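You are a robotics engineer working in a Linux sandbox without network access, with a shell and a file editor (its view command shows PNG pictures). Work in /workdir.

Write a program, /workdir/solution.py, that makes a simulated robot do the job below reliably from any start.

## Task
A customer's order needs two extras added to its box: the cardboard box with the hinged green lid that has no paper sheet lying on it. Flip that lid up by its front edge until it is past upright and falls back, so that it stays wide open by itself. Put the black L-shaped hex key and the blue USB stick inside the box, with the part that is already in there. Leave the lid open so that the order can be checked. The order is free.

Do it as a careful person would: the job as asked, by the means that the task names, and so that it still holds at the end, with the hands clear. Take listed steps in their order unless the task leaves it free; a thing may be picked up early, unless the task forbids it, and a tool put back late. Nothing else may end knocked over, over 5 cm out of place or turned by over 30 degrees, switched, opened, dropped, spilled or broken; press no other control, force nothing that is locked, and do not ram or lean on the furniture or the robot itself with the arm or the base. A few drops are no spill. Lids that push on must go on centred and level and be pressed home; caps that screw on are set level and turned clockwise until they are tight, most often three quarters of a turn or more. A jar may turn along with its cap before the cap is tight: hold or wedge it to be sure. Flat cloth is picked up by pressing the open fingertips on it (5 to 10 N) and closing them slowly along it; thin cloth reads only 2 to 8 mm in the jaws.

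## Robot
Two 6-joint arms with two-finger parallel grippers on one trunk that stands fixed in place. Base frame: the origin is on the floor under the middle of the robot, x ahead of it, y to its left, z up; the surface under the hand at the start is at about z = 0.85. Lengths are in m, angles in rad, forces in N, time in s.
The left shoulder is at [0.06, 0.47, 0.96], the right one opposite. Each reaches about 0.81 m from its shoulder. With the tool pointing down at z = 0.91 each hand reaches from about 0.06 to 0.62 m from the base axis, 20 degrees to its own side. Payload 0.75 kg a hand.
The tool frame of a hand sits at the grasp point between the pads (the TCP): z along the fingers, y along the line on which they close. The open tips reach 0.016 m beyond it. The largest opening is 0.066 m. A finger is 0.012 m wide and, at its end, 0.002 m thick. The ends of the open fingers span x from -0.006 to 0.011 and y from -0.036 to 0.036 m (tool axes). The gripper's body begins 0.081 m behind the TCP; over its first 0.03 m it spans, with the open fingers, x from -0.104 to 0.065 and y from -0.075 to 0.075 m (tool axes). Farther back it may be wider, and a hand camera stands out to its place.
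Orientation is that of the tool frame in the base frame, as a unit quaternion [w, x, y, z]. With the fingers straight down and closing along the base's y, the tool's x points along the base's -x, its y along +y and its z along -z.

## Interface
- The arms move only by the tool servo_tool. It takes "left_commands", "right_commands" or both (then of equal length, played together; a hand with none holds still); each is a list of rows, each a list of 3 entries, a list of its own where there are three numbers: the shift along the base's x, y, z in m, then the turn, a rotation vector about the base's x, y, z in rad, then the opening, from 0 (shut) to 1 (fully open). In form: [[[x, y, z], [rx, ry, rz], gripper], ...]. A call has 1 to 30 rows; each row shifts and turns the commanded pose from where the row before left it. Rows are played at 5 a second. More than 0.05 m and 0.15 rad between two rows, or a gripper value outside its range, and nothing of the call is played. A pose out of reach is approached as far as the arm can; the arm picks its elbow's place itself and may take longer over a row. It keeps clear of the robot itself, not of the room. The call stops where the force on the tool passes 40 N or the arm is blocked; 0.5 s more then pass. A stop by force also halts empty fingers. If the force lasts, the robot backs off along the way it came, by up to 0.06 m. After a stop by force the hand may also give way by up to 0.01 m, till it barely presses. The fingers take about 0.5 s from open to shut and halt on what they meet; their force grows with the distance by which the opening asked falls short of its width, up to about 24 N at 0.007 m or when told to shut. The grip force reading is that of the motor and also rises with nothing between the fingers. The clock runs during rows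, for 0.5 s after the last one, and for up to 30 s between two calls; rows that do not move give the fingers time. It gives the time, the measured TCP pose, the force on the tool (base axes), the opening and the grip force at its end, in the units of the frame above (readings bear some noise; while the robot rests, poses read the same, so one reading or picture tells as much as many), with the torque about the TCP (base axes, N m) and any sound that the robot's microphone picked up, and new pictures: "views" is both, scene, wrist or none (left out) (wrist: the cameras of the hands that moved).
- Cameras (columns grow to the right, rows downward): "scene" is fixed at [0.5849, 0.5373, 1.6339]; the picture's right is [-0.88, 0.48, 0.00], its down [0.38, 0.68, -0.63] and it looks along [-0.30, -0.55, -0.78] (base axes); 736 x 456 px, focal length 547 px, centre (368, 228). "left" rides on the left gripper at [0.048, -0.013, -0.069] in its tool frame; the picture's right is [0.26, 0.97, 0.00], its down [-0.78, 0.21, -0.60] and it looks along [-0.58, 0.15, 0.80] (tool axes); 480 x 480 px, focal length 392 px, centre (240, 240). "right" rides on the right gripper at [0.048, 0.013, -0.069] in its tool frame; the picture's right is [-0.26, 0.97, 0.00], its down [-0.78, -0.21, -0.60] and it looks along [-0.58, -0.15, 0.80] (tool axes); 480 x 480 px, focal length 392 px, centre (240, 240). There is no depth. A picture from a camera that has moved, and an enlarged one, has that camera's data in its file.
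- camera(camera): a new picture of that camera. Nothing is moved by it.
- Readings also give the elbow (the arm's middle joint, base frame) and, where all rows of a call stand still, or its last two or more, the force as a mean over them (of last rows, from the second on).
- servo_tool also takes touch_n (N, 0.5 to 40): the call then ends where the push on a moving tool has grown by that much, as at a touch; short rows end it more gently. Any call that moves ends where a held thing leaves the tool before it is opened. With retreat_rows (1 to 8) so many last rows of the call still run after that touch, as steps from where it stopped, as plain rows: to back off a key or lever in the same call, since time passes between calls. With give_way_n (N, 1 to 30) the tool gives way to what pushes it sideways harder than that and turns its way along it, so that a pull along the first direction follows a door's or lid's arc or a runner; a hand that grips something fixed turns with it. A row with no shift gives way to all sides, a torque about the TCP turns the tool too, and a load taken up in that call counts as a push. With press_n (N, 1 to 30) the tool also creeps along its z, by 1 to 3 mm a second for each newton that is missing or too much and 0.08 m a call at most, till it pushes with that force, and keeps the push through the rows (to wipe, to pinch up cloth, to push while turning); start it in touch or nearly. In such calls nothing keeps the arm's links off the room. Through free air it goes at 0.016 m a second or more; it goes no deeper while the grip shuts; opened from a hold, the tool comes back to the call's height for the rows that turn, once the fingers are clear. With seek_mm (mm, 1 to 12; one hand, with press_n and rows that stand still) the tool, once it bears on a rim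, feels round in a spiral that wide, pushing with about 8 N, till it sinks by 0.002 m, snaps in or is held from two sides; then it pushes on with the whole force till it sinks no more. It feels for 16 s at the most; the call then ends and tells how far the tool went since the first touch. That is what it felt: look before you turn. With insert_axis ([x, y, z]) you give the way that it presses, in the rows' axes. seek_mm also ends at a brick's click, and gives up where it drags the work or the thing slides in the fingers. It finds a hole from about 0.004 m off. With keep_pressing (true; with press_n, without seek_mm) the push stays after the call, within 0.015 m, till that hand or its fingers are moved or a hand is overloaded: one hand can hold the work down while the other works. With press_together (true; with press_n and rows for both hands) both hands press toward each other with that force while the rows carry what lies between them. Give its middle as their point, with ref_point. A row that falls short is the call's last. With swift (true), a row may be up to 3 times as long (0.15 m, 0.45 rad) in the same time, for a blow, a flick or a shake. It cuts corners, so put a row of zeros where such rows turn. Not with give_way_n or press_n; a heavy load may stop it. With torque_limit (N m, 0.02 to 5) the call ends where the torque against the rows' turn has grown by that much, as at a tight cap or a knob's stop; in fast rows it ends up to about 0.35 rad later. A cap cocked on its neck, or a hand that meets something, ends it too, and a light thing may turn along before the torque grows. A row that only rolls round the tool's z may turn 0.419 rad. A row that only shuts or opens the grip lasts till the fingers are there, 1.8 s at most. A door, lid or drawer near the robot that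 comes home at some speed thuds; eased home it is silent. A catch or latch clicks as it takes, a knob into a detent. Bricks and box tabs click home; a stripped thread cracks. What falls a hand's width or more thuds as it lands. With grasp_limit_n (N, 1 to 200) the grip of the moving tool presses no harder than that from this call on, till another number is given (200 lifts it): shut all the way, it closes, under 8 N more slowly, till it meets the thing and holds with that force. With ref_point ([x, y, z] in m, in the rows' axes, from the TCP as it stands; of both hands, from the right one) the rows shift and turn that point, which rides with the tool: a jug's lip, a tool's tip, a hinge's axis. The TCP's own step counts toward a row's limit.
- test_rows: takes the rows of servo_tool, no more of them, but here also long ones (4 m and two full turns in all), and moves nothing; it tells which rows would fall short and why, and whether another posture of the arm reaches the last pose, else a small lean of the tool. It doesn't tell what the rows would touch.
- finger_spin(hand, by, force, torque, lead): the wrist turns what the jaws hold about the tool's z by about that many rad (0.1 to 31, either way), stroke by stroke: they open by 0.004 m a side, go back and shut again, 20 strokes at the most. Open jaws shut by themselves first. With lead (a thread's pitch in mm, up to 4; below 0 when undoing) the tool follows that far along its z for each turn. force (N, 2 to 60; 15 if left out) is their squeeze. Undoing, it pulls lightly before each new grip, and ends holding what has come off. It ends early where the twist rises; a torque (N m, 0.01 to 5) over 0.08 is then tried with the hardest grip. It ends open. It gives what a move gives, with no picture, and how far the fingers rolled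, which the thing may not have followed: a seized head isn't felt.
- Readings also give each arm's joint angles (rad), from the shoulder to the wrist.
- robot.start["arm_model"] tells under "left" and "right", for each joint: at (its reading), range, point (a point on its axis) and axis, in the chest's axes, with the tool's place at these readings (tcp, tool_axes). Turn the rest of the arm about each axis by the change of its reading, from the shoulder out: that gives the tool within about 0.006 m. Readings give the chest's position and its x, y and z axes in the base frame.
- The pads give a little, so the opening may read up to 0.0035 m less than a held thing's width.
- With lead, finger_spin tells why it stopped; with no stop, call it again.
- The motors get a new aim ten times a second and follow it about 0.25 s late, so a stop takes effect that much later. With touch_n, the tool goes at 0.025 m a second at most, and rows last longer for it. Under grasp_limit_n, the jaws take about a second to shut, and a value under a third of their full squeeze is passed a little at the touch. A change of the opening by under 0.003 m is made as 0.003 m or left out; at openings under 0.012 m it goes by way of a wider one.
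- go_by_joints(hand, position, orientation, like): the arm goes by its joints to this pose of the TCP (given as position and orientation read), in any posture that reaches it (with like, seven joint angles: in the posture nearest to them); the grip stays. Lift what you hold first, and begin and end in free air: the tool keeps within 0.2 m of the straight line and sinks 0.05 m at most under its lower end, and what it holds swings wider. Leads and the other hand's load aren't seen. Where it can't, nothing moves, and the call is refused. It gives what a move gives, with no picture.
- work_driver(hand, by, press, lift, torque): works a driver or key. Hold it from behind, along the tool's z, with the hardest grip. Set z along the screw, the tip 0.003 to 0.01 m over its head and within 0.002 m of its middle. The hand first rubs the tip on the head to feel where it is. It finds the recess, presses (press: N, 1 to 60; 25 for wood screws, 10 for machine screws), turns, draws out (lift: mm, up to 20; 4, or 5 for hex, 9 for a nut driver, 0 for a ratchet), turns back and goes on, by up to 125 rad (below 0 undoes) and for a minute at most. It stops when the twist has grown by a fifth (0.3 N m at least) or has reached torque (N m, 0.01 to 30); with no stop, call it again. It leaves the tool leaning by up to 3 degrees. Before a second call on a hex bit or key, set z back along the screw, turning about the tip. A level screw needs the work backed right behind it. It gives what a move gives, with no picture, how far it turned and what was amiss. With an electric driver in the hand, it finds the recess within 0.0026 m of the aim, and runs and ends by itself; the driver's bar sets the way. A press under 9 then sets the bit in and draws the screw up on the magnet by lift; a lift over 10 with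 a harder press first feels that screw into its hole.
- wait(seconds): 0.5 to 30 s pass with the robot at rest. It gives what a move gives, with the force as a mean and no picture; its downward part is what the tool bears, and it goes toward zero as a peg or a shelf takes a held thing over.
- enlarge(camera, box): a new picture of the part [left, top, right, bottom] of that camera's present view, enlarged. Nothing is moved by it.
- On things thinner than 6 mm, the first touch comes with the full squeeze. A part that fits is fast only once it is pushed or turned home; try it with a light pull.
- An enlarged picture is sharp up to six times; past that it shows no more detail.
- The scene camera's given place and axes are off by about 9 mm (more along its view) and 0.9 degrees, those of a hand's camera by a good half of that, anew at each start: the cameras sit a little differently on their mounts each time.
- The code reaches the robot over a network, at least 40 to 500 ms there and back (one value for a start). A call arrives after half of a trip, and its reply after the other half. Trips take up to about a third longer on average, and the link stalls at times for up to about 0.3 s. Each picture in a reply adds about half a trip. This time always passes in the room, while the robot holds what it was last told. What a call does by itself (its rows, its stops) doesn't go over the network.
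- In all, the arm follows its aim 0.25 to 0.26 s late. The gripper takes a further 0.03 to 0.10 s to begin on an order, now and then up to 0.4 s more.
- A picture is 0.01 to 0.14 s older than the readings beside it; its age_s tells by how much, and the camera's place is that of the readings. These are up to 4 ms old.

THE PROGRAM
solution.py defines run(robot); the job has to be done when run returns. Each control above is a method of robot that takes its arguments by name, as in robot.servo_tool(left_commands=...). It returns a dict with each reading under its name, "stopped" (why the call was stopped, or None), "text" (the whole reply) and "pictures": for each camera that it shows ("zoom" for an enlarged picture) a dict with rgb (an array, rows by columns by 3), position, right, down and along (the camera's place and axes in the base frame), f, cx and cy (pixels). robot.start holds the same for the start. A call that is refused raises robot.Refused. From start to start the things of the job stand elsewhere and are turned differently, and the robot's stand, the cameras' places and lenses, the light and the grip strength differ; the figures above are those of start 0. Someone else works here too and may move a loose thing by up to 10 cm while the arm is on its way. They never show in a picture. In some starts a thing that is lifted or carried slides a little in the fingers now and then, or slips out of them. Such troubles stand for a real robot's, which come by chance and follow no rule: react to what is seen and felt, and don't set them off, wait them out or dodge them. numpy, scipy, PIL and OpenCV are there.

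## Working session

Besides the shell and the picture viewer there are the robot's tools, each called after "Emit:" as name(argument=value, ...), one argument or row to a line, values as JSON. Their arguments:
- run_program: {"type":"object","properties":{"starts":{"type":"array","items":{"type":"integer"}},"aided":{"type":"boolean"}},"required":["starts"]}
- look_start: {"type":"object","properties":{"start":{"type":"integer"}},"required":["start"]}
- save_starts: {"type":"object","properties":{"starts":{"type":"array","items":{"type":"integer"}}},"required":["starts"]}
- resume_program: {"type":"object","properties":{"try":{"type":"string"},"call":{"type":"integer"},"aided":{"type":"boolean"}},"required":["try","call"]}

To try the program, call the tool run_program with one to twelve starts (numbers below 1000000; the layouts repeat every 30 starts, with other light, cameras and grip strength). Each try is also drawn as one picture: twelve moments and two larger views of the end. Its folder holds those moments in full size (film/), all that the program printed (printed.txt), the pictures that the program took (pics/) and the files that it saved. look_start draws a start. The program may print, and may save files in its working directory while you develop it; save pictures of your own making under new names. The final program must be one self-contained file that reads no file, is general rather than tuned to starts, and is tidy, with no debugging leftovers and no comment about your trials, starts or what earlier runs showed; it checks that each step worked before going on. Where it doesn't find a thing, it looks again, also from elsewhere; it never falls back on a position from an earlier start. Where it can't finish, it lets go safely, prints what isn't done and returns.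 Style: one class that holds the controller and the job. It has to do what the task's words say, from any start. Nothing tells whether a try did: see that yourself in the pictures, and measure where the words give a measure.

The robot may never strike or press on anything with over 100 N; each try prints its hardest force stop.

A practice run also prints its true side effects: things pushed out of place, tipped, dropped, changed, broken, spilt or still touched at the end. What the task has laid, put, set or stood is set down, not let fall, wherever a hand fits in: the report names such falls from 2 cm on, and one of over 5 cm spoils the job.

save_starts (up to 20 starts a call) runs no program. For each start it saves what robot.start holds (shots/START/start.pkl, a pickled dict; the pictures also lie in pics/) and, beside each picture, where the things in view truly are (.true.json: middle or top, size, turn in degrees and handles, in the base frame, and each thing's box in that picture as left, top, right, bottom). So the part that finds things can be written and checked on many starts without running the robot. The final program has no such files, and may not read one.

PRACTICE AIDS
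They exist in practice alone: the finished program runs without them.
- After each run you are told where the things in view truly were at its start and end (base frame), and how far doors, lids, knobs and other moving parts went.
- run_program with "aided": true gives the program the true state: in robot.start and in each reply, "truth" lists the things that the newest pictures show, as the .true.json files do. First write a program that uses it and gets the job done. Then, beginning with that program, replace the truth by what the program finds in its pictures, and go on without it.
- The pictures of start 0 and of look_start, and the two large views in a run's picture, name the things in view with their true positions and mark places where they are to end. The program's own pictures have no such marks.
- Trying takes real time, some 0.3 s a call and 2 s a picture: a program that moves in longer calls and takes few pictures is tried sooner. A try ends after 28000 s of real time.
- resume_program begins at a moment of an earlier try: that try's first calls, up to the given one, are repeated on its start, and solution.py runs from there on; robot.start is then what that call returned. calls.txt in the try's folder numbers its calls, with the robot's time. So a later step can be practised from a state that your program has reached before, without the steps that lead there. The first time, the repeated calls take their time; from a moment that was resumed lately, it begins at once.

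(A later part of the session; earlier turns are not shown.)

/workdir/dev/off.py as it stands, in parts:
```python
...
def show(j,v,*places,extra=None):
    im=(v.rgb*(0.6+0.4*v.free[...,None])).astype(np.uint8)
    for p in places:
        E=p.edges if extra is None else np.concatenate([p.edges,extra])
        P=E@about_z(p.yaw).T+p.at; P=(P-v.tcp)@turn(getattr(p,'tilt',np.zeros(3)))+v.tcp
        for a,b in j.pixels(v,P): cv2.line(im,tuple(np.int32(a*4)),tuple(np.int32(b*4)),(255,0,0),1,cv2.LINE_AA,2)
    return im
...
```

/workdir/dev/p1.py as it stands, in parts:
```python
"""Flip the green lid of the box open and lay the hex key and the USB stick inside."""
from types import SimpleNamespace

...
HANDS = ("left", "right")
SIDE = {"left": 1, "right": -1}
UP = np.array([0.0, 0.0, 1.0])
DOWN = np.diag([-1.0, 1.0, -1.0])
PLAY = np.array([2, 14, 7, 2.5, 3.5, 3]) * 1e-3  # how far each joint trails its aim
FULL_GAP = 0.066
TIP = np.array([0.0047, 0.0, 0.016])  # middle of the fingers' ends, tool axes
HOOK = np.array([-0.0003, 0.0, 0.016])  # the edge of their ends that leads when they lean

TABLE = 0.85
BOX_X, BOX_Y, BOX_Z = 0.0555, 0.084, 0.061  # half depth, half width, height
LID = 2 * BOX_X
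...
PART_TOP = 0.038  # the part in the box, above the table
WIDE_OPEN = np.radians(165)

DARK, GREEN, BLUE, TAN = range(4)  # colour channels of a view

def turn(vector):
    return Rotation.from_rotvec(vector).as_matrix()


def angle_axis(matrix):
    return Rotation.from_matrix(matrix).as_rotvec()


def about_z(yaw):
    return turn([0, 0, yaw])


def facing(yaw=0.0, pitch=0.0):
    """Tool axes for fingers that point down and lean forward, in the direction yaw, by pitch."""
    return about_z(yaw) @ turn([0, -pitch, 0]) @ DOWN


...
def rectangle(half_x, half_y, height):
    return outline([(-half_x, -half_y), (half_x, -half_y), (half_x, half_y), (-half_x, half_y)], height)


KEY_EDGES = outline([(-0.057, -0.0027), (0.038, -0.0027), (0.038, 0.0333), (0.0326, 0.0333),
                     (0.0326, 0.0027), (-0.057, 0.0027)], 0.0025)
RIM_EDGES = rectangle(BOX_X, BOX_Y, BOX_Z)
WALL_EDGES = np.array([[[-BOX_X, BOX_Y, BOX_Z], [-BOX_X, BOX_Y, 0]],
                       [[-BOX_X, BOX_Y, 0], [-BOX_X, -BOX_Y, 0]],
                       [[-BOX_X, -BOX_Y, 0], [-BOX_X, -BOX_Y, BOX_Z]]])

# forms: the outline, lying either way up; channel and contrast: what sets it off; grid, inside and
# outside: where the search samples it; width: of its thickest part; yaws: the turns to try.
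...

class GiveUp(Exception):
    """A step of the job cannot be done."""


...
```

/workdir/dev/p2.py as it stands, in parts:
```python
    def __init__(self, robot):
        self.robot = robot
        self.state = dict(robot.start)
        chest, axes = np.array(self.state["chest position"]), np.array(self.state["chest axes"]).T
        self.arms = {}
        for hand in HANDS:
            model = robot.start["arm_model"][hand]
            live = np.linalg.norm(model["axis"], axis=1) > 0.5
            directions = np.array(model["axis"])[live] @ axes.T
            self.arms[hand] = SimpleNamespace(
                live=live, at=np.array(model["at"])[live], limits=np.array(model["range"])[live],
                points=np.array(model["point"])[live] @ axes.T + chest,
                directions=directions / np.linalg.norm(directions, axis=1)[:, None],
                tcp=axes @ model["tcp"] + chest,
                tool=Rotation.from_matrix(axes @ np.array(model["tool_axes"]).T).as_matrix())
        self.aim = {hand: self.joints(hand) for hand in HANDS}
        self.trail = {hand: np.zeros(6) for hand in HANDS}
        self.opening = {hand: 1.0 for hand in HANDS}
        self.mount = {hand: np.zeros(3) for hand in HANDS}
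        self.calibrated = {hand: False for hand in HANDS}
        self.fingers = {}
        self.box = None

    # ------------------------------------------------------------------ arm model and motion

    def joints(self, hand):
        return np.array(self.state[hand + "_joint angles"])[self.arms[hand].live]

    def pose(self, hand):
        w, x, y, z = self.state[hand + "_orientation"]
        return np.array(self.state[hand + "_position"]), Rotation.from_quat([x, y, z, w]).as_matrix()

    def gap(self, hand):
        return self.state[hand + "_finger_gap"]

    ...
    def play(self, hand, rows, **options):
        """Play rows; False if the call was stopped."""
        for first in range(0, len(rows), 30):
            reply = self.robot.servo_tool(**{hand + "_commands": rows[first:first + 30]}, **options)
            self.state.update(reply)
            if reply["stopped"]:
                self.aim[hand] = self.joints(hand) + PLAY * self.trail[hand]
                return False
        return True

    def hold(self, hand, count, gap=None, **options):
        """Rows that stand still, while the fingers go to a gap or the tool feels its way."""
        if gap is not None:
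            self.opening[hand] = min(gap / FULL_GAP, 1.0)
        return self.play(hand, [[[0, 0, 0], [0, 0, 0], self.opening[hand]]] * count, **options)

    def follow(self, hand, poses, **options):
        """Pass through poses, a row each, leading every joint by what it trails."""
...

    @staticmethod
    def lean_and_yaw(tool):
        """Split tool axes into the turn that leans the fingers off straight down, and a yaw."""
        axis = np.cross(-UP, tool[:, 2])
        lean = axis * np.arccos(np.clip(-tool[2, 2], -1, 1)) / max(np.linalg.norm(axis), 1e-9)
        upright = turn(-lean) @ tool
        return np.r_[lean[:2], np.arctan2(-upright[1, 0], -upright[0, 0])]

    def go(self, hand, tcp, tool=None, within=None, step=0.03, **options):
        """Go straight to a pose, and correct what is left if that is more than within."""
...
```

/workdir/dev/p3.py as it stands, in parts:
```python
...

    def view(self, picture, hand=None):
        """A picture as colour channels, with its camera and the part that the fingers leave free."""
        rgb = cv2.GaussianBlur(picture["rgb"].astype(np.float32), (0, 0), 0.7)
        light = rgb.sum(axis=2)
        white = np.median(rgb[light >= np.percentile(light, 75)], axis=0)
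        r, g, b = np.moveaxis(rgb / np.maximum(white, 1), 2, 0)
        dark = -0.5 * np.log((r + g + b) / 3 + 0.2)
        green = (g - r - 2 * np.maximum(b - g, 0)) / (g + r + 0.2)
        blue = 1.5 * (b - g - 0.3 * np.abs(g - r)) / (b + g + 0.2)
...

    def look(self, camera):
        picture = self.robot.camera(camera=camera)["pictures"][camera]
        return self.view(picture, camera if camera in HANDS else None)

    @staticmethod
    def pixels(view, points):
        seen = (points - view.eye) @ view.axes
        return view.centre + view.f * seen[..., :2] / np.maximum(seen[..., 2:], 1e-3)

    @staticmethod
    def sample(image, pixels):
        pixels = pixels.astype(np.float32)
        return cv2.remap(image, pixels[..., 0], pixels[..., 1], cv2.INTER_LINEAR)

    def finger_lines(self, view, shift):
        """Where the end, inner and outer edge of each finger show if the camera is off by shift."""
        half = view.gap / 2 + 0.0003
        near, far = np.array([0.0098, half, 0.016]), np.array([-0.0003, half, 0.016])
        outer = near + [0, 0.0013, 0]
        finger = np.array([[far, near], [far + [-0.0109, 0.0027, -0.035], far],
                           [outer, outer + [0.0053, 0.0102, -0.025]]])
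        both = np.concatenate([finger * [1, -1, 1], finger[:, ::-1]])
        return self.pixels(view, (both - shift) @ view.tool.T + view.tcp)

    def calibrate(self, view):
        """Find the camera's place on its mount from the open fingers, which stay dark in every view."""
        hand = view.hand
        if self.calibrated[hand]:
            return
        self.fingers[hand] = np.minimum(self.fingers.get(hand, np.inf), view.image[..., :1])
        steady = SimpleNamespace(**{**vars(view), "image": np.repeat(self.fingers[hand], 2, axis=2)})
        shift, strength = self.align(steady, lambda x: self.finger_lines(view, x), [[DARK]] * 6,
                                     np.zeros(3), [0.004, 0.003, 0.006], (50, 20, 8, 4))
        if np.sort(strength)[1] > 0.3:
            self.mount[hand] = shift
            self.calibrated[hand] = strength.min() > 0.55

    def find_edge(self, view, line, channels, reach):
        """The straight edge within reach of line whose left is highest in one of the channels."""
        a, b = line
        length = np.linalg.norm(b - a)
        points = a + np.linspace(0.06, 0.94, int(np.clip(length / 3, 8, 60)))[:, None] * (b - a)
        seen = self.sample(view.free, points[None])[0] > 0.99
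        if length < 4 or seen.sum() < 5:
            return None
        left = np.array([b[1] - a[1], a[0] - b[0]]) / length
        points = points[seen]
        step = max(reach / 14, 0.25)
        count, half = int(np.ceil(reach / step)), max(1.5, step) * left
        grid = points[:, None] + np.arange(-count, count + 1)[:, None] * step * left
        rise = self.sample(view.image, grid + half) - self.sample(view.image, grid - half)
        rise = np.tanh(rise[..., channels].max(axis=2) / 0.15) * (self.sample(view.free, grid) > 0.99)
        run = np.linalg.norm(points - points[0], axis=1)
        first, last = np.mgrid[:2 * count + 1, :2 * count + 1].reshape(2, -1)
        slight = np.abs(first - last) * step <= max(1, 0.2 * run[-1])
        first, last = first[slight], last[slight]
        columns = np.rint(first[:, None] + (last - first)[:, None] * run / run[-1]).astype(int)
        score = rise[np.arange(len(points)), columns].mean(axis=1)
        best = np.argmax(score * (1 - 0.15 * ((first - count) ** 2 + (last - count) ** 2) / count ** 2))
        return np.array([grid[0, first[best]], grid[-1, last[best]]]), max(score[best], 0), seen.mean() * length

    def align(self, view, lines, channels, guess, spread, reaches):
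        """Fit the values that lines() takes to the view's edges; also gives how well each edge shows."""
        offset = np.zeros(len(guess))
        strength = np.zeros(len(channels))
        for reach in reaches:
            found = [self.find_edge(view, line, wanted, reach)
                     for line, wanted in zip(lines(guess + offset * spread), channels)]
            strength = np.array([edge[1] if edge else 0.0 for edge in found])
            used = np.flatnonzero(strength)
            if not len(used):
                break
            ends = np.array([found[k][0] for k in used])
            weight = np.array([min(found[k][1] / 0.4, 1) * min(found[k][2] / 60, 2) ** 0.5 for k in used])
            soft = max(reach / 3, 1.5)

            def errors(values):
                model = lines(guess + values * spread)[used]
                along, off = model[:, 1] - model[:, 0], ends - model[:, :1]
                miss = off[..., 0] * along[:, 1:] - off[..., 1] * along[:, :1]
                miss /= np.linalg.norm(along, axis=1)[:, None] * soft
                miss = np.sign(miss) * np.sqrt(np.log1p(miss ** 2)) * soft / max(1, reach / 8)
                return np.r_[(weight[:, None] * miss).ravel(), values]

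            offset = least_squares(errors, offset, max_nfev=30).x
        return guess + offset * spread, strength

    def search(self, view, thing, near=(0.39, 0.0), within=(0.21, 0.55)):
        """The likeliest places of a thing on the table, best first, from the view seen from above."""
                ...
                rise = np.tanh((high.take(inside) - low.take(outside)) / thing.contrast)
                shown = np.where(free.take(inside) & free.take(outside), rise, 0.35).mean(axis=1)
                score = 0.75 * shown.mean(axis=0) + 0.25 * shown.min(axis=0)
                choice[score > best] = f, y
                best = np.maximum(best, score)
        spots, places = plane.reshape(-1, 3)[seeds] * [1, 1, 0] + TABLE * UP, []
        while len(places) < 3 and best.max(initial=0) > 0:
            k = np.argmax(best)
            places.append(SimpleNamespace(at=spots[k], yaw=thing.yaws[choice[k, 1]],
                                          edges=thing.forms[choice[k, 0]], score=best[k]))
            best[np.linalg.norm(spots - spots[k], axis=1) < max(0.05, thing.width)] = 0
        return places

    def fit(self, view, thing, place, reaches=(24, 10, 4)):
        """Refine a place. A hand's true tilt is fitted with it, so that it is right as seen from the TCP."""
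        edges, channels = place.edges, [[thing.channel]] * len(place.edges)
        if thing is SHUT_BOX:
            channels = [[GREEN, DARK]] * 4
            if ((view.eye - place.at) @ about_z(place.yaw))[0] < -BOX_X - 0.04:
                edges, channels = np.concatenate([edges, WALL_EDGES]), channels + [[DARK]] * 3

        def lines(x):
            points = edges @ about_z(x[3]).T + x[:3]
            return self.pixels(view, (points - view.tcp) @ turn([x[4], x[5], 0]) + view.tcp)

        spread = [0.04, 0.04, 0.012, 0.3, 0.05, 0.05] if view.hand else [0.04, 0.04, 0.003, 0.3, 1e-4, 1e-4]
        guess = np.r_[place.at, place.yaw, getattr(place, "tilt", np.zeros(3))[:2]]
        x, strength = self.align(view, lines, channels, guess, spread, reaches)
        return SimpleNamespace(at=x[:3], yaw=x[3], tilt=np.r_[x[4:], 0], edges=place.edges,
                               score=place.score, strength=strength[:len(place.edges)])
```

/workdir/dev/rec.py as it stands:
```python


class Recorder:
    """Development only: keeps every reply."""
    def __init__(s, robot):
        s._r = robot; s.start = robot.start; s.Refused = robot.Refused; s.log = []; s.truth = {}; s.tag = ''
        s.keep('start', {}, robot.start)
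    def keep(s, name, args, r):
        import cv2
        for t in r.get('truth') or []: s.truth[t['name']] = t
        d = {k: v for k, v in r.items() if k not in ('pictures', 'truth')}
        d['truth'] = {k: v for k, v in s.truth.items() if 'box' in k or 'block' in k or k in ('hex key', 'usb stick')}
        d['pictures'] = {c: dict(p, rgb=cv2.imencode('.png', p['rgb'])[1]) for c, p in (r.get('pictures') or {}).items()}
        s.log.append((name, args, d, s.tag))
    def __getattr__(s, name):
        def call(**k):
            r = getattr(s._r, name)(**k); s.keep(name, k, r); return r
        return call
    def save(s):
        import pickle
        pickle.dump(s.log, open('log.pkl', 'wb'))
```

View /workdir/v/a.png

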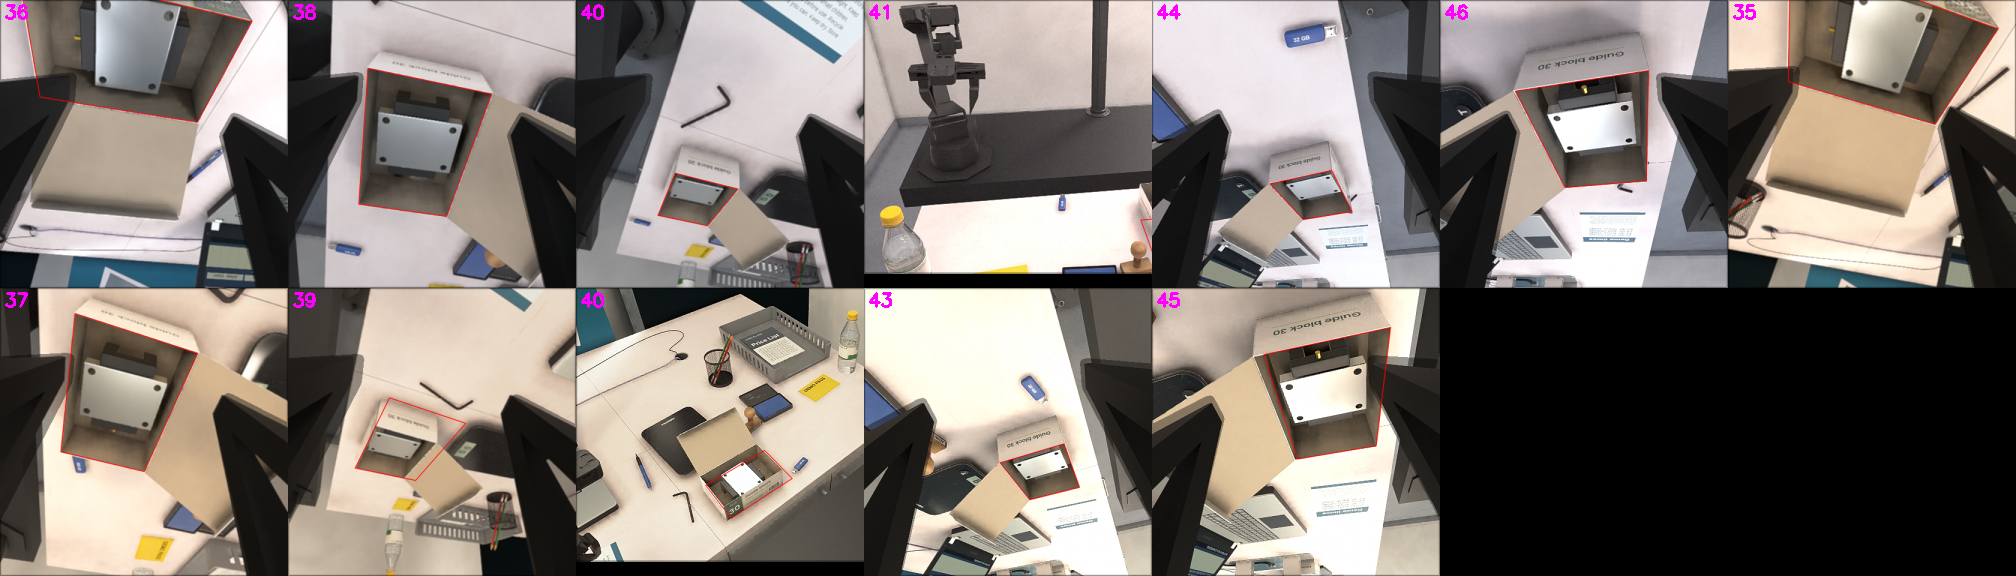

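```bash
cd /workdir/dev; python - <<'E'
s=open('p3.py').read()
a=s.index('    def view('); b=s.index('    @staticmethod\n    def sample')
s=s[:a]+'''    def look(self, camera):
        """A new picture as colour channels, with its camera and the part that the fingers leave free."""
        picture = self.robot.camera(camera=camera)["pictures"][camera]
        rgb = cv2.GaussianBlur(picture["rgb"].astype(np.float32), (0, 0), 0.7)
        light = rgb.sum(axis=2)
        white = np.median(rgb[light >= np.percentile(light, 75)], axis=0)
        r, g, b = np.moveaxis(rgb / np.maximum(white, 1), 2, 0)
        dark = -0.5 * np.log((r + g + b) / 3 + 0.2)
        green = (g - r - 2 * np.maximum(b - g, 0)) / (g + r + 0.2)
        blue = 1.5 * (b - g - 0.3 * np.abs(g - r)) / (b + g + 0.2)
        tan = 2 * (r - b) / (r + b + 0.3)
        eye = np.array(picture["position"], float)
        view = SimpleNamespace(
            image=np.dstack([dark, np.maximum(green, 0), np.maximum(blue, 0), tan]).astype(np.float32),
            free=np.pad(np.ones(np.subtract(light.shape, 4), np.float32), 2),
            eye=eye, axes=np.array([picture["right"], picture["down"], picture["along"]], float).T,
            f=picture["f"], centre=np.array([picture["cx"], picture["cy"]]) - 0.5,
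            hand=camera if camera in HANDS else None, tcp=eye, tilt=np.zeros(3))
        if view.hand:
            self.ride_on_hand(view)
        return view

    def ride_on_hand(self, view):
        """Give a hand's view its true place on the hand and the hand's tilt, and mask the fingers."""
        arm = self.arms[view.hand]
        if arm.camera is None:
            tcp, tool = self.pose(view.hand)
            arm.camera = tool.T @ (view.eye - tcp), tool.T @ view.axes
        view.tool = view.axes @ arm.camera[1].T
        view.tcp = view.eye - view.tool @ arm.camera[0]
        view.gap = self.gap(view.hand)
        if view.gap > FULL_GAP - 0.002 and not arm.calibrated:
            self.calibrate(view)
        lines = self.finger_lines(view, arm.camera_shift)
        for end, inner, outer in (lines[:3], lines[3:, ::-1]):
            shape = np.int32([end[0], end[1], outer[0], outer[0] + 12 * (outer[1] - outer[0]),
                              inner[1] + 12 * (inner[0] - inner[1])])
            cv2.fillPoly(view.free, [shape], 0)
            cv2.polylines(view.free, [shape], True, 0, 12)
        view.eye, view.tilt = view.eye + view.tool @ arm.camera_shift, arm.tilt

    @staticmethod
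    def pixels(view, points, tilt=None):
        """Where points show, with the hand tilted about its TCP from where it is read."""
        tilted = (points - view.tcp) @ turn(view.tilt if tilt is None else tilt) + view.tcp
        seen = (tilted - view.eye) @ view.axes
        return view.centre + view.f * seen[..., :2] / np.maximum(seen[..., 2:], 1e-3)

'''+s[b:]
a=s.index('    def calibrate('); b=s.index('    def find_edge(')
s=s[:a]+'''    def calibrate(self, view):
        """Find the camera's place on its mount from the open fingers, which stay dark in every view."""
        arm = self.arms[view.hand]
        arm.darkness = np.minimum(arm.darkness, view.image[..., [DARK, DARK]])
        steady = SimpleNamespace(image=arm.darkness, free=view.free)
        shift, strength = self.align(steady, lambda x: self.finger_lines(view, x), [[DARK]] * 6,
                                     np.zeros(3), [0.004, 0.003, 0.006], (50, 20, 8, 4))
        strength = np.sort(np.nan_to_num(strength))
        if strength[1] > 0.4:
            arm.camera_shift, arm.calibrated = shift, strength[0] > 0.55

'''+s[b:]
s=s.replace('''        """Fit the values that lines() takes to the view's edges; also gives how well each edge shows."""
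        offset = np.zeros(len(guess))
        strength = np.zeros(len(channels))
''','''        """Fit the values of lines() to the view; also gives how well each edge shows (NaN: hidden)."""
        offset = np.zeros(len(guess))
''').replace('''edge[1] if edge else 0.0 for edge in found])
            used = np.flatnonzero(strength)''','''edge[1] if edge else np.nan for edge in found])
            used = np.flatnonzero(strength > 0)''')
s=s.replace('''            places.append(SimpleNamespace(at=spots[k], yaw=thing.yaws[choice[k, 1]],
                                          edges''','''            places.append(SimpleNamespace(at=spots[k], yaw=thing.yaws[choice[k, 1]], tilt=view.tilt,
                                          edges''')
a=s.index('    def fit(')
s=s[:a]+'''    def fit(self, view, thing, place):
        """Refine a place together with the hand's true tilt, so that it is right as seen from the TCP."""
        edges, channels = place.edges, [[thing.channel]] * len(place.edges)
        if thing is SHUT_BOX:
            channels = [[GREEN, DARK]] * 4
            if self.local(place, view.eye)[0] < -BOX_X - 0.04:
                edges, channels = np.concatenate([edges, WALL_EDGES]), channels + [[DARK]] * 3

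        def lines(x):
            return self.pixels(view, edges @ about_z(x[3]).T + x[:3], [x[4], x[5], 0])

        guess = np.r_[place.at, place.yaw, place.tilt[:2]]
        spread = np.array([0.04, 0.04, 0.012, 0.3, thing.tilt, thing.tilt])
        fits = []
        for reaches in ((28, 12, 4, 3), (14, 6, 3), (7, 3, 3)):
            x, strength = self.align(view, lines, channels, guess, spread, reaches)
            strength = strength[:len(place.edges)]
            seen = np.isfinite(strength)
            shown = strength[seen] if seen.any() else np.zeros(1)
            score = 0.6 * shown.mean() + 0.4 * shown.min() - 0.015 * np.sum(((x - guess) / spread) ** 2)
            fits.append(SimpleNamespace(at=x[:3], yaw=x[3], tilt=np.r_[x[4:], 0], edges=place.edges,
                                        hidden=np.sum(~seen), score=score - 0.05 * np.sum(~seen)))
        return max(fits, key=lambda fitted: fitted.score)

    def spot(self, view, thing, near, within=0.13):
        """The fitted place of a thing that shows near a point, or None."""
        rough = self.search(view, thing, near, (within, within))
        fits = [self.fit(view, thing, place) for place in rough if place.score > 0.6 * rough[0].score]
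        fits = [fitted for fitted in fits if fitted.score > thing.sure and abs(fitted.at[2] - TABLE) < 0.035]
        return max(fits, key=lambda fitted: fitted.score, default=None)

    def lid_angle(self, view, box):
        """How far the lid of the open box stands past upright or nearly so; None if it does not show."""
        angles = np.radians(np.arange(100, 181, 2.5))
        hinge, half = np.array([BOX_X, 0, BOX_Z]), np.array([0, BOX_Y, 0])
        scores = []
        for angle in angles:
            end = hinge + LID * np.array([-np.cos(angle), 0, np.sin(angle)])
            edges = np.array([[hinge - half, end - half], [end - half, end + half], [end + half, hinge + half]])
            lines = self.pixels(view, self.placed(box, edges), box.tilt)
            found = [edge for line in lines if (edge := self.find_edge(view, line, [TAN, DARK], 2.5))]
            scores.append(sum(edge[1] * edge[2] for edge in found) / max(sum(edge[2] for edge in found), 150))
        return angles[np.argmax(scores)] if max(scores) > 0.25 else None

    @staticmethod
    def placed(place, points):
        """Points of a thing in the base frame."""
        return np.asarray(points) @ about_z(place.yaw).T + place.at

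    @staticmethod
    def local(place, points):
        """Points of the base frame in a thing's own frame."""
        return (np.asarray(points) - place.at) @ about_z(place.yaw)

'''
s=s.replace("return self.pixels(view, (both - shift) @ view.tool.T + view.tcp)","return self.pixels(view, (both - shift) @ view.tool.T + view.tcp, np.zeros(3))")
open('p3.py','w').write(s)

s=open('p2.py').read()
a=s.index('                tcp=axes @ model'); b=s.index('    # ------------------------------------------------------------------ arm model')
s=s[:a]+'''                shoulder=axes @ model["point"][1] + chest, tcp=axes @ model["tcp"] + chest,
                tool=Rotation.from_matrix(axes @ np.array(model["tool_axes"]).T).as_matrix(),
                trail=np.zeros(6), opening=1.0, tilt=np.zeros(3),
                camera=None, camera_shift=np.zeros(3), calibrated=False, darkness=np.inf)
            self.arms[hand].aim = self.joints(hand)
        self.box = None
        self.last_seen = {}

'''+s[b:]
s=s.replace('self.aim[hand] = self.joints(hand) + PLAY * self.trail[hand]','self.arms[hand].aim = self.joints(hand) + PLAY * self.arms[hand].trail')
s=s.replace('self.opening[hand]','self.arms[hand].opening').replace('self.aim[hand]','self.arms[hand].aim').replace('self.trail[hand]','self.arms[hand].trail')
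s=s.replace(', limits=np.array(model["range"])[live],',',')
open('p2.py','w').write(s)

s=open('p1.py').read()
a=s.index('# forms:'); b=s.index('class GiveUp')
s=s[:a]+'''# forms: the outline, lying either way up. channel, contrast: what sets it off. grid, inside, outside:
# where the search samples it. width: of its thickest part. yaws: the turns to try. likely, sure: the
# scores that a search and a fit must reach. tilt: how far a fit may correct the hand's tilt.
# grips: where it can be taken, and which way it runs there. held: the gaps that it gives in the jaws.
# berth: where its middle is laid in the box.
SHUT_BOX = SimpleNamespace(
    name="box with the green lid", forms=[RIM_EDGES], channel=GREEN, contrast=0.08, grid=0.004, inside=0.012,
    outside=0.012, width=LID, yaws=np.radians(np.arange(-48, 49, 6)), likely=0.2, sure=0.5, tilt=0.05)
OPEN_BOX = SimpleNamespace(
    name="open box", forms=[RIM_EDGES], channel=DARK, contrast=0.12, grid=0.003, inside=0.007,
    outside=0.009, width=LID, yaws=np.radians(np.arange(-48, 49, 4)), likely=0.5, sure=0.65, tilt=0.05)
KEY = SimpleNamespace(
    name="hex key", forms=[KEY_EDGES, KEY_EDGES[:, ::-1] * [1, -1, 1]], channel=DARK, contrast=0.2,
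    grid=0.002, inside=0.0027, outside=0.007, width=0.006, yaws=np.radians(np.arange(0, 360, 4)),
    likely=0.62, sure=0.62, tilt=0.03, grips=(0.0, -0.015, 0.015, -0.035), opening=0.024,
    held=(0.001, 0.009), berth=(0.019, 0.0))
STICK = SimpleNamespace(
    name="USB stick", forms=[rectangle(0.023, 0.0093, 0.0055)], channel=BLUE, contrast=0.15,
    grid=0.0015, inside=0.003, outside=0.005, width=0.02, yaws=np.radians(np.arange(0, 180, 6)),
    likely=0.45, sure=0.5, tilt=0.03, grips=(0.0, -0.01, 0.01), opening=0.038,
    held=(0.005, 0.024), berth=(-0.02, 0.008))


'''+s[b:]
s=s.replace('class GiveUp(Exception):\n    """A step of the job cannot be done."""','class Setback(Exception):\n    """A step of the job did not work."""')
s=s.replace('FULL_GAP = 0.066\n','FULL_GAP = 0.066\nHAND = 0.2  # from the wrist to the TCP\nREACH = 0.58  # from the shoulder to the wrist, with the elbow still bent\n')
open('p1.py','w').write(s)
E
cat > p4.py <<'E'
    # ------------------------------------------------------------------ getting about

    def move(self, hand, tcp, tool=None, **options):
        if not self.go(hand, tcp, tool, **options):
            raise Setback(f"the {hand} arm was stopped on its way")

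    def stretch(self, hand, tcp, tool):
        """By how much a pose lies beyond easy reach."""
        return np.linalg.norm(tcp - HAND * tool[:, 2] - self.arms[hand].shoulder) - REACH

    def reaching(self, hand, tcp, tool):
        """These tool axes, with the fingers leaning outward as far as it takes to reach the point."""
        axis = np.cross(tcp - self.arms[hand].shoulder, UP)
        for lean in np.radians(np.arange(0, 60, 2)):
            leaned = turn(lean * axis / np.linalg.norm(axis)) @ tool
            if self.stretch(hand, tcp, leaned) < 0:
                break
        return leaned

    def rise(self, hand, height):
        """Straight up, to at least this height above the table."""
        for _ in range(3):
            tcp, tool = self.pose(hand)
            if tcp[2] > TABLE + height - 0.012:
                return
            tcp[2] = TABLE + height
            self.go(hand, tcp, self.reaching(hand, tcp, tool))

    def travel(self, hand, tcp, tool, **options):
        """Go to a pose with the empty hand, over everything on the table, and open it on the way."""
        if np.linalg.norm(tcp - self.pose(hand)[0]) > 0.04:
            self.rise(hand, 0.135)
        self.arms[hand].opening = 1.0
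        self.move(hand, tcp, self.reaching(hand, tcp, tool), step=0.04, **options)
        if self.gap(hand) < FULL_GAP - 0.002:
            self.hold(hand, 3)

    def park(self, hand):
        """Out of the other hand's way and, once the box is known, looking at it."""
        side = SIDE[hand]
        if self.box is None:
            tcp, tool = np.array([0.25, 0.4 * side, TABLE + 0.25]), DOWN
        else:
            tcp, tool = self.box.at + [-0.05, 0.31 * side, 0.24], facing(-1.4 * side, 0.2)
        if np.linalg.norm(tcp - self.pose(hand)[0]) > 0.04:
            self.rise(hand, 0.19)
            self.travel(hand, tcp, tool)

    def take_turn(self, hand):
        self.park(OTHER[hand])
        return hand

    def nearer_hand(self, point):
        return min(HANDS, key=lambda hand: np.linalg.norm(point - self.arms[hand].shoulder))

    def leads(self, thing):
        """Rough places of a thing: where it was last, then from the scene camera, then from the hands."""
        if thing.name in self.last_seen:
            yield self.last_seen[thing.name]
        for hand in HANDS:
            self.park(hand)
        for camera in ("scene",) + HANDS:
            yield from self.likely_places(self.look(camera), thing)
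        for x, y, yaw in ((0.22, 0.14, 0.0), (0.22, 0.32, 0.0), (0.4, 0.24, -1.2), (0.3, 0.2, 1.0), (0.2, 0.05, -0.4)):
            for hand in HANDS:
                side = SIDE[self.take_turn(hand)]
                self.travel(hand, np.array([x, y * side, TABLE + 0.25]), facing(yaw * side))
                yield from self.likely_places(self.look(hand), thing)

    def likely_places(self, view, thing):
        return [place for place in self.search(view, thing)[:2] if place.score > thing.likely]

    def locate(self, thing, close_look):
        """Follow the leads until a close look shows the thing; gives the hand that looked and the place."""
        tried = []
        for lead in self.leads(thing):
            if sum(np.linalg.norm(lead.at - point) < 0.04 for point in tried) < 2:
                tried.append(lead.at)
                hand, place = close_look(thing, lead)
                if place:
                    self.last_seen[thing.name] = place
                    return hand, place
        raise Setback(f"the {thing.name} was not found")

    # ------------------------------------------------------------------ the lid

    def look_at_shut_box(self, thing, lead):
        hand = self.take_turn("left" if lead.at[1] > -0.03 else "right")
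        for offset in ([-0.07, 0, 0.19], [-0.1, 0.02, 0.21], [-0.04, -0.02, 0.22]):
            tcp = lead.at + about_z(lead.yaw) @ offset
            self.travel(hand, tcp, facing(lead.yaw, 0.09))
            box = self.spot(self.look(hand), SHUT_BOX, lead.at)
            if box and not box.hidden and np.linalg.norm(box.at - lead.at) < 0.05:
                self.arms[hand].tilt = box.tilt
                return hand, box
            lead = box or lead
        return hand, None

    def lid_tool(self, hand, box):
        """Tool axes that lean toward the box enough to reach all along the lid's way."""
        for pitch in np.radians([35, 42, 50, 58]):
            tool = facing(box.yaw, pitch)
            if self.stretch(hand, self.placed(box, [0.02, 0, BOX_Z + 0.11]), tool) < 0:
                break
        return tool

    def lift_lid(self, hand, box, attempt):
        """Draw the fingertips up the front wall, so that they take the lid's front edge along."""
        tool = self.lid_tool(hand, box)
        self.move(hand, self.placed(box, [-0.1, 0, 0.135]), tool, within=0.006)
        box = self.fit(self.look(hand), SHUT_BOX, box)
        if box.score < SHUT_BOX.sure:
            raise Setback("the box is no longer where it was")
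        self.move(hand, self.placed(box, [-0.092, 0, 0.085]), tool, within=0.006)
        close = self.fit(self.look(hand), SHUT_BOX, box)
        if close.score < 0.3:
            raise Setback("the box is no longer where it was")
        if close.score > SHUT_BOX.sure and np.linalg.norm(close.at - box.at) < 0.012:
            box = close
        self.arms[hand].tilt = box.tilt
        hook = turn(box.tilt) @ tool @ HOOK

        def hook_at(x, z):
            return self.placed(box, [x, 0, z]) - hook, tool

        # The box gives way a little, and keeps the lid's edge against the fingertips.
        bite, creep = 0.005 + 0.001 * attempt, 0.012 + 0.002 * attempt
        self.move(hand, *hook_at(-BOX_X - 0.012, BOX_Z - 0.02), within=0.003)
        path = [hook_at(-BOX_X - 0.012 + t * (0.01 + bite), BOX_Z - 0.02 + 0.008 * t) for t in np.linspace(0.2, 1, 5)]
        for angle in np.radians(np.arange(-4, LIFT + 1, 2)):
            path.append(hook_at(BOX_X + bite + creep * angle - LID * np.cos(angle), BOX_Z + (LID - 0.002) * np.sin(angle)))
        self.follow(hand, path)
        self.box = SimpleNamespace(**{**vars(box), "at": self.placed(box, [bite + 0.7 * creep, 0, 0])})
        edge = self.pose(hand)[0]
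        self.move(hand, edge + about_z(box.yaw) @ [-0.018, 0, 0.01], tool)
        self.move(hand, edge + about_z(box.yaw) @ [-0.06, 0, 0.0], tool)

    def swing_lid(self, hand, end):
        """Go in under the raised front edge and carry the lid over, until it falls back."""
        box = self.box
        tool = self.lid_tool(hand, box)

        def tip_at(angle, radius):
            point = self.placed(box, [BOX_X - radius * np.cos(angle), 0, BOX_Z + radius * np.sin(angle)])
            axes = self.reaching(hand, point + 0.012 * UP, tool)
            return point - turn(self.arms[hand].tilt) @ axes @ HOOK, axes

        self.move(hand, *tip_at(np.radians(18), 0.14))
        self.follow(hand, [tip_at(np.radians(20), 0.115), tip_at(np.radians(23), 0.1)]
                    + [tip_at(angle, 0.082) for angle in np.radians(np.arange(end, 29, -6)[::-1])])
        tcp, axes = self.pose(hand)
        tcp = tcp + about_z(box.yaw) @ [-0.04, 0, 0.075]
        self.move(hand, tcp, self.reaching(hand, tcp, axes))

    def inspect(self, hand):
        """Look into the box from the hand's side; gives the view, or None if no open box shows."""
        side = SIDE[hand]
        near = self.box
        for x, y, z in ((0.005, 0.12, 0.19), (-0.015, 0.15, 0.22), (0.02, 0.1, 0.23), (-0.02, 0.2, 0.25)):
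            self.travel(hand, near.at * [1, 1, 0] + about_z(near.yaw) @ [x, y * side, TABLE + z],
                        facing(near.yaw - side * np.pi / 2))
            view = self.look(hand)
            box = self.spot(view, OPEN_BOX, near.at)
            if box and not box.hidden and np.linalg.norm((box.at - near.at)[:2]) < 0.045:
                self.box, self.arms[hand].tilt = box, box.tilt
                return view
            near = box or near
        return None

    def lid_is_wide_open(self, hand):
        view = self.inspect(hand)
        return view is not None and (self.lid_angle(view, self.box) or 0) > WIDE_OPEN - 0.2

    def open_lid(self):
        why = "the lid did not stay open"
        for attempt in range(6):
            try:
                hand, box = self.locate(SHUT_BOX, self.look_at_shut_box)
                self.lift_lid(hand, box, attempt)
                self.swing_lid(hand, SWING)
                if self.lid_is_wide_open(hand):
                    return
            except Setback as setback:
                why = str(setback)
        raise Setback(why)

    # ------------------------------------------------------------------ the extras

    def clearance(self, tcp, tool, gap):
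        """How far the fingers and the gripper's body keep from the box and its open lid."""
        back = np.linspace(0, 0.09, 6)
        fingers = [[x, side * (gap / 2 + 0.002 + 0.3 * h), 0.016 - h]
                   for h in back for x in (0.01 + 0.2 * h, -0.3 * h) for side in (-1, 1)]
        body = [[x, y, -0.081] for x in np.linspace(-0.104, 0.065, 6) for y in np.linspace(-0.075, 0.075, 5)]
        points = self.local(self.box, np.array(fingers + body) @ tool.T + tcp)
        blocks = (([-BOX_X, -BOX_Y, 0], [BOX_X, BOX_Y, BOX_Z]),
                  ([BOX_X, -BOX_Y, 0], [BOX_X + 0.085, BOX_Y, BOX_Z + 0.022]),
                  ([BOX_X + 0.085, -BOX_Y, 0], [BOX_X + LID, BOX_Y, BOX_Z + 0.045]))
        return min(np.maximum(low - points, points - high).max(axis=1).min() for low, high in blocks)

    def choose_grasp(self, hand, thing, place, attempt=0):
        """The most upright grasp that is in reach and clear of the box: how far along, the yaw, the axes."""
        options = []
        for along, flip in product(thing.grips, (0, np.pi)):
            point = self.placed(place, [along, 0, 0]) * [1, 1, 0] + TABLE * UP
            yaw = (place.yaw + flip + np.pi) % (2 * np.pi) - np.pi
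            if not -2.35 < SIDE[hand] * yaw < 1.75:
                continue
            for pitch, roll in product((0, 0.14, -0.14, 0.28, -0.28, 0.45, -0.45, 0.62, -0.62),
                                       (0, 0.1, -0.1, 0.2, -0.2, 0.35, -0.35, 0.5, -0.5)):
                tool = about_z(yaw) @ turn([roll, -pitch, 0]) @ DOWN
                tcp = point - tool @ TIP
                cost = (abs(pitch) + 2 * abs(roll) + 0.05 * abs(yaw + 0.8 * SIDE[hand])
                        + 15 * abs(along - thing.grips[attempt // 2 % 3])
                        + 60 * max(self.stretch(hand, tcp + 0.025 * UP, tool), 0))
                if cost < min([option[0] for option in options], default=np.inf):
                    cost += 40 * max(0.006 - self.clearance(tcp, tool, thing.opening), 0)
                    options.append((cost, along, yaw, tool))
        return min(options, key=lambda option: option[0])[1:]

    def look_at_extra(self, thing, lead):
        hand = self.take_turn(self.nearer_hand(lead.at))
        for height, back in ((0.135, 0.035), (0.135, 0.035), (0.2, 0.05)):
            yaw = self.choose_grasp(hand, thing, lead)[1]
            tcp = lead.at * [1, 1, 0] + about_z(yaw) @ [-back, 0, TABLE + height]
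            self.travel(hand, tcp, facing(yaw))
            place = self.spot(self.look(hand), thing, lead.at)
            if place and not place.hidden and np.linalg.norm((place.at - lead.at)[:2]) < 0.04:
                return hand, place
            lead = place or lead
        return hand, place

    def holds(self, hand, thing):
        return thing.held[0] < self.gap(hand) < thing.held[1] and self.arms[hand].opening == 0

    def touch_down(self, hand):
        """Feel the way down until the hand or what it holds rests lightly."""
        self.hold(hand, 5, press_n=2, insert_axis=[0, 0, -1])

    def pick(self, hand, thing, place, attempt):
        """Take the thing off the table; gives how it is held."""
        along, yaw, axes = self.choose_grasp(hand, thing, place, attempt)
        tool = turn(-self.arms[hand].tilt) @ axes
        lowest = max((axes @ [x, y, 0.016])[2] * -1 for x in (0, 0.01) for y in (-thing.opening / 2, thing.opening / 2))

        def tips_at(height):
            return self.placed(place, [along, 0, 0]) - (axes @ TIP) * [1, 1, 0] + (lowest + height) * UP

        self.arms[hand].opening = thing.opening / FULL_GAP
        self.move(hand, tips_at(0.11), self.reaching(hand, tips_at(0.11), tool))
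        self.move(hand, tips_at(0.028), tool, within=0.004, step=0.02)
        close = self.fit(self.look(hand), thing, place)
        if close.score < 0.4 or np.linalg.norm(close.at - place.at) > 0.02:
            raise Setback(f"the {thing.name} is no longer where it was")
        place = close
        self.move(hand, tips_at(0.014), tool, within=0.003, step=0.007)
        self.move(hand, tips_at(0.003), tool, step=0.006)
        self.touch_down(hand)
        self.hold(hand, 4, gap=0)
        tcp, tool = self.pose(hand)
        if not self.holds(hand, thing):
            raise Setback(f"the fingers missed the {thing.name}")
        return SimpleNamespace(tcp=tcp, tool=tool, place=place, along=along, height=tcp[2] - place.at[2])

    def choose_berth(self, hand, thing, grasp):
        """The pose that lays the thing on the part in the box, along the box's length."""
        place, options = grasp.place, []
        middle = (place.edges.min(axis=(0, 1)) + place.edges.max(axis=(0, 1))) / 2
        berth = self.placed(self.box, [thing.berth[0], SIDE[hand] * thing.berth[1], PART_TOP])
        for heading in (np.pi / 2, -np.pi / 2):
            spin = about_z(self.box.yaw + heading - place.yaw)
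            yaw = self.lean_and_yaw(spin @ grasp.tool)[2]
            if -2.35 < SIDE[hand] * yaw < 2.1:
                origin = berth - about_z(self.box.yaw + heading) @ [-0.6 * middle[0], middle[1], 0]
                tcp = origin + spin @ (grasp.tcp - place.at)
                tool = self.reaching(hand, tcp + 0.01 * UP, spin @ grasp.tool)
                lean = np.linalg.norm(angle_axis(tool @ (spin @ grasp.tool).T))
                options.append((lean + 0.05 * abs(yaw - self.lean_and_yaw(grasp.tool)[2]), lean, tcp, tool, spin))
        _, lean, tcp, tool, spin = min(options, key=lambda option: option[0])
        return tcp + (spin @ grasp.tool - tool) @ TIP + np.sin(lean) * 0.035 * UP, tool

    def carry(self, hand, thing, tcp, tool, **options):
        moved = self.go(hand, tcp, self.reaching(hand, tcp, tool), **options)
        if not self.holds(hand, thing):
            raise Setback(f"the {thing.name} slipped out of the fingers")
        if not moved:
            raise Setback(f"the {hand} arm was stopped on its way")

    def put_in_box(self, hand, thing, grasp):
        berth, tool = self.choose_berth(hand, thing, grasp)
        start = self.local(self.box, grasp.tcp)
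        beside_lid = start[0] > BOX_X - 0.02 and abs(start[1]) < BOX_Y + 0.07
        height = self.box.at[2] + grasp.height + BOX_Z + (0.06 if beside_lid else 0.022)
        self.carry(hand, thing, grasp.tcp + 0.02 * UP, grasp.tool, step=0.01)
        self.carry(hand, thing, np.r_[grasp.tcp[:2], height], grasp.tool)
        over = np.r_[berth[:2], berth[2] + BOX_Z - PART_TOP + 0.02]
        beside = self.placed(self.box, [0, np.sign(start[1]) * (BOX_Y + 0.05), 0])
        self.carry(hand, thing, np.r_[beside[:2], max(height, over[2])], tool)
        self.carry(hand, thing, over, tool, within=0.005)
        self.carry(hand, thing, berth + 0.008 * UP, tool, within=0.004, step=0.012)
        self.touch_down(hand)
        self.let_go(hand)

    def let_go(self, hand):
        self.hold(hand, 3, gap=self.gap(hand) + 0.014)
        tcp, tool = self.pose(hand)
        self.go(hand, tcp + 0.03 * UP, self.reaching(hand, tcp + 0.03 * UP, tool), step=0.01)
        self.rise(hand, 0.135)

    def pack(self, thing):
        for attempt in range(5):
            try:
                hand = self.take_turn(self.nearer_hand(next(self.leads(thing)).at))
                self.inspect(hand)
                hand, place = self.locate(thing, self.look_at_extra)
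                grasp = self.pick(hand, thing, place, attempt)
                self.put_in_box(hand, thing, grasp)
                self.inspect(hand)
                return
            except Setback as setback:
                print(setback)
                self.let_go(hand)

    def run(self):
        for hand in HANDS:
            self.look(hand)
        self.open_lid()
        for thing in (KEY, STICK):
            self.pack(thing)
        for hand in HANDS:
            self.park(hand)


def run(robot):
    Job(robot).run()
E
python - <<'E'
s=open('/workdir/dev/p1.py').read()
s=s.replace('from types import','from itertools import product\nfrom types import').replace('UP = np','OTHER = {"left": "right", "right": "left"}\nUP = np',1)
s=s.replace('WIDE_OPEN = np.radians(165)\n','WIDE_OPEN = np.radians(165)\nLIFT, SWING = 58, 155  # degrees to which the lid is drawn up, and then carried over\n')
open('/workdir/dev/p1.py','w').write(s)
E
cat > dbg.py <<'E'


# ---- development only
_JobBase = Job
class Job(_JobBase):
    LOG = []
    def say(s, *a):
        s.LOG.append(f"[{len(s.robot.log)-1} {s.state['clock']:.0f}s] " + ' '.join(str(x) for x in a))
    def tr(s):
        T = s.robot.truth; o = ''
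        if 'large stock box' in T: o += f" box{np.round(np.array(T['large stock box']['centre'][:2])*1e3)} lid {T['large stock box lid']['now']}"
        for n in ('hex key', 'usb stick'):
            if n in T: o += f" {n[:3]}{np.round(np.array(T[n]['centre'])*1e3)}t{T[n].get('tilt')}"
        return o
def _fmt(x):
    if isinstance(x, SimpleNamespace):
        if hasattr(x, 'name'): return x.name
        if hasattr(x, 'image'): return 'view'
        if hasattr(x, 'at'): return f"<{x.at*1e3} yaw {np.degrees(x.yaw):.0f} tilt {np.degrees(x.tilt[:2])} s {x.score:.2f} h {getattr(x,'hidden','-')}>"
        return 'ns'
    if isinstance(x, np.ndarray): return str(x*1e3) if x.ndim == 1 else 'R' + str(np.degrees(Job.lean_and_yaw(x)))
    if isinstance(x, (tuple, list)): return '(' + ', '.join(_fmt(y) for y in x) + ')'
    if callable(x): return ''
    if isinstance(x, float): return f'{x:.3f}'
    return str(x)
def _wrap(name):
    f = getattr(_JobBase, name)
    def g(s, *a, **k):
        if name in _ENTER: s.say('>', name, _fmt(a))
        try: r = f(s, *a, **k)
        except Setback as e: s.say('!', name, e, s.tr()); raise
        extra = ''
        if name in ('touch_down', 'let_go', 'hold', 'carry', 'pick'):
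            h = a[0]; extra = f"tcp {s.pose(h)[0]*1e3} gap {s.gap(h)*1e3:.1f} F {np.array(s.state[h+'_ft_force'])}"
        if name == 'play':
            if not r: s.say('STOP', s.state['stopped'], np.array(s.state[a[0]+'_ft_force']))
            return r
        if name == 'fit' and s.quiet: return r
        s.say(name, _fmt(a) if name not in _ENTER else '', '->', _fmt(r), extra, s.tr() if name in _ENTER else '')
        return r
    setattr(Job, name, g)
Job.quiet = False
_ENTER = ('lift_lid', 'swing_lid', 'pick', 'put_in_box', 'pack', 'open_lid', 'locate')
for _n in _ENTER + ('fit', 'spot', 'lid_angle', 'likely_places', 'choose_grasp', 'choose_berth', 'touch_down', 'let_go', 'hold', 'carry', 'play', 'shows_inside', 'box_shift'):
    if hasattr(_JobBase, _n): _wrap(_n)
def run(robot):
    np.set_printoptions(precision=1, suppress=True, linewidth=200)
    rb = Recorder(robot)
    try: Job(rb).run()
    finally:
        rb.save(); open('dbg.txt', 'w').write('\n'.join(Job.LOG) + '\n')
E
cat > mk.sh <<'E'
cd /workdir/dev; cat p1.py p2.py p3.py p4.py > final.py
if [ "$1" = final ]; then cp final.py ../solution.py; else cat final.py rec.py dbg.py > ../solution.py; fi
python -c "exec(open('/workdir/solution.py').read())"
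E
bash mk.sh
```

```text
(no output)
```

Emit:
run_program(
  starts=[0],
  aided=true,
)

```text
start 0: the program ran to its end; ended at 108 s after 77 calls; force stops 0; side effects: none; picture: runs/013_start0/film.png
truly, at the start (base frame, m): large stock box lid middle [0.356, 0.1, 0.91], turned to -0.0 degrees (shut 0.0, open 165.0); hex key middle [0.373, 0.324, 0.852], turned 160.0 degrees; usb stick middle [0.463, -0.057, 0.854], turned -12.0 degrees; large stock box middle [0.36, 0.1, 0.88], turned -90.0 degrees; demo flyer middle [0.385, 0.52, 0.85], its own corners [[0.301, 0.423, 0.85], [0.448, 0.408, 0.85], [0.47, 0.617, 0.85], [0.323, 0.632, 0.85]], 100% lying open; rubber stamp middle [0.53, -0.04, 0.889], turned -82.0 degrees; pen middle [0.59, 0.27, 0.855], turned -10.0 degrees; kitchen scale tare button middle [0.527, 0.07, 0.869], slid to -0.0 (shut 0.0, open 0.002); grey laptop right key middle [0.625, 0.423, 0.873], slid to -0.0 (shut 0.0, open 0.002); grey laptop down key middle [0.625, 0.441, 0.873], slid to -0.0 (shut 0.0, open 0.002); grey laptop up key middle [0.624, 0.459, 0.873], slid to -0.0 (shut 0.0, open 0.002); grey laptop end key middle [0.643, 0.423, 0.873], slid to -0.0 (shut 0.0, open 0.002); grey laptop left key middle [0.624, 0.476, 0.873], slid to -0.0 (shut 0.0, open 0.002); grey laptop shift key middle [0.642, 0.457, 0.873], slid to -0.0 (shut 0.0, open 0.002); grey laptop ctrl key middle [0.624, 0.494, 0.873], slid to -0.0 (shut 0.0, open 0.002); grey laptop pgdn key middle [0.66, 0.423, 0.873], slid to -0.0 (shut 0.0, open 0.002)
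truly, at the end (base frame, m): large stock box lid middle [0.484, 0.101, 0.931], turned to 162.1 degrees (shut 0.0, open 165.0); hex key middle [0.39, 0.08, 0.89], turned 90.0 degrees; large stock box top [0.373, 0.099, 0.852], turned -89.0 degrees; usb stick middle [0.354, 0.101, 0.892], turned 95.0 degrees; demo flyer middle [0.385, 0.52, 0.85], its own corners [[0.301, 0.423, 0.85], [0.448, 0.408, 0.85], [0.47, 0.617, 0.85], [0.323, 0.632, 0.85]], 100% lying open; lid middle [0.54, -0.46, 1.06], turned -70.0 degrees; index card middle [0.53, -0.32, 0.851], turned -85.0 degrees; rubber stamp middle [0.53, -0.04, 0.889], turned -82.0 degrees; ink pad middle [0.59, -0.14, 0.858], turned -94.0 degrees; water bottle middle [0.54, -0.46, 0.956], turned -70.0 degrees; grey laptop right key middle [0.625, 0.423, 0.873], slid to -0.0 (shut 0.0, open 0.002); grey laptop down key middle [0.625, 0.441, 0.873], slid to -0.0 (shut 0.0, open 0.002); large guide block middle [0.372, 0.099, 0.87], turned -87.0 degrees; large stock box middle [0.373, 0.099, 0.88], turned -89.0 degrees; pen middle [0.59, 0.27, 0.855], turned -10.0 degrees; grey laptop end key middle [0.643, 0.423, 0.873], slid to -0.0 (shut 0.0, open 0.002)
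truly, parts that move: large stock box lid turns from 0 (shut) to 165 (open) degrees: -0 at the start, -0 to 162.1 on the way, 162.1 at the end; kitchen scale tare button slides from 0 (shut) to 2 (open) mm: -0 at the start, -0 to -0 on the way, -0 at the end; grey laptop right key slides from 0 (shut) to 2 (open) mm: -0 at the start, -0 to -0 on the way, -0 at the end; grey laptop down key slides from 0 (shut) to 2 (open) mm: -0 at the start, -0 to -0 on the way, -0 at the end; grey laptop up key slides from 0 (shut) to 2 (open) mm: -0 at the start, -0 to -0 on the way, -0 at the end; grey laptop end key slides from 0 (shut) to 2 (open) mm: -0 at the start, -0 to -0 on the way, -0 at the end; grey laptop left key slides from 0 (shut) to 2 (open) mm: -0 at the start, -0 to -0 on the way, -0 at the end; grey laptop shift key slides from 0 (shut) to 2 (open) mm: -0 at the start, -0 to -0 on the way, -0 at the end
```

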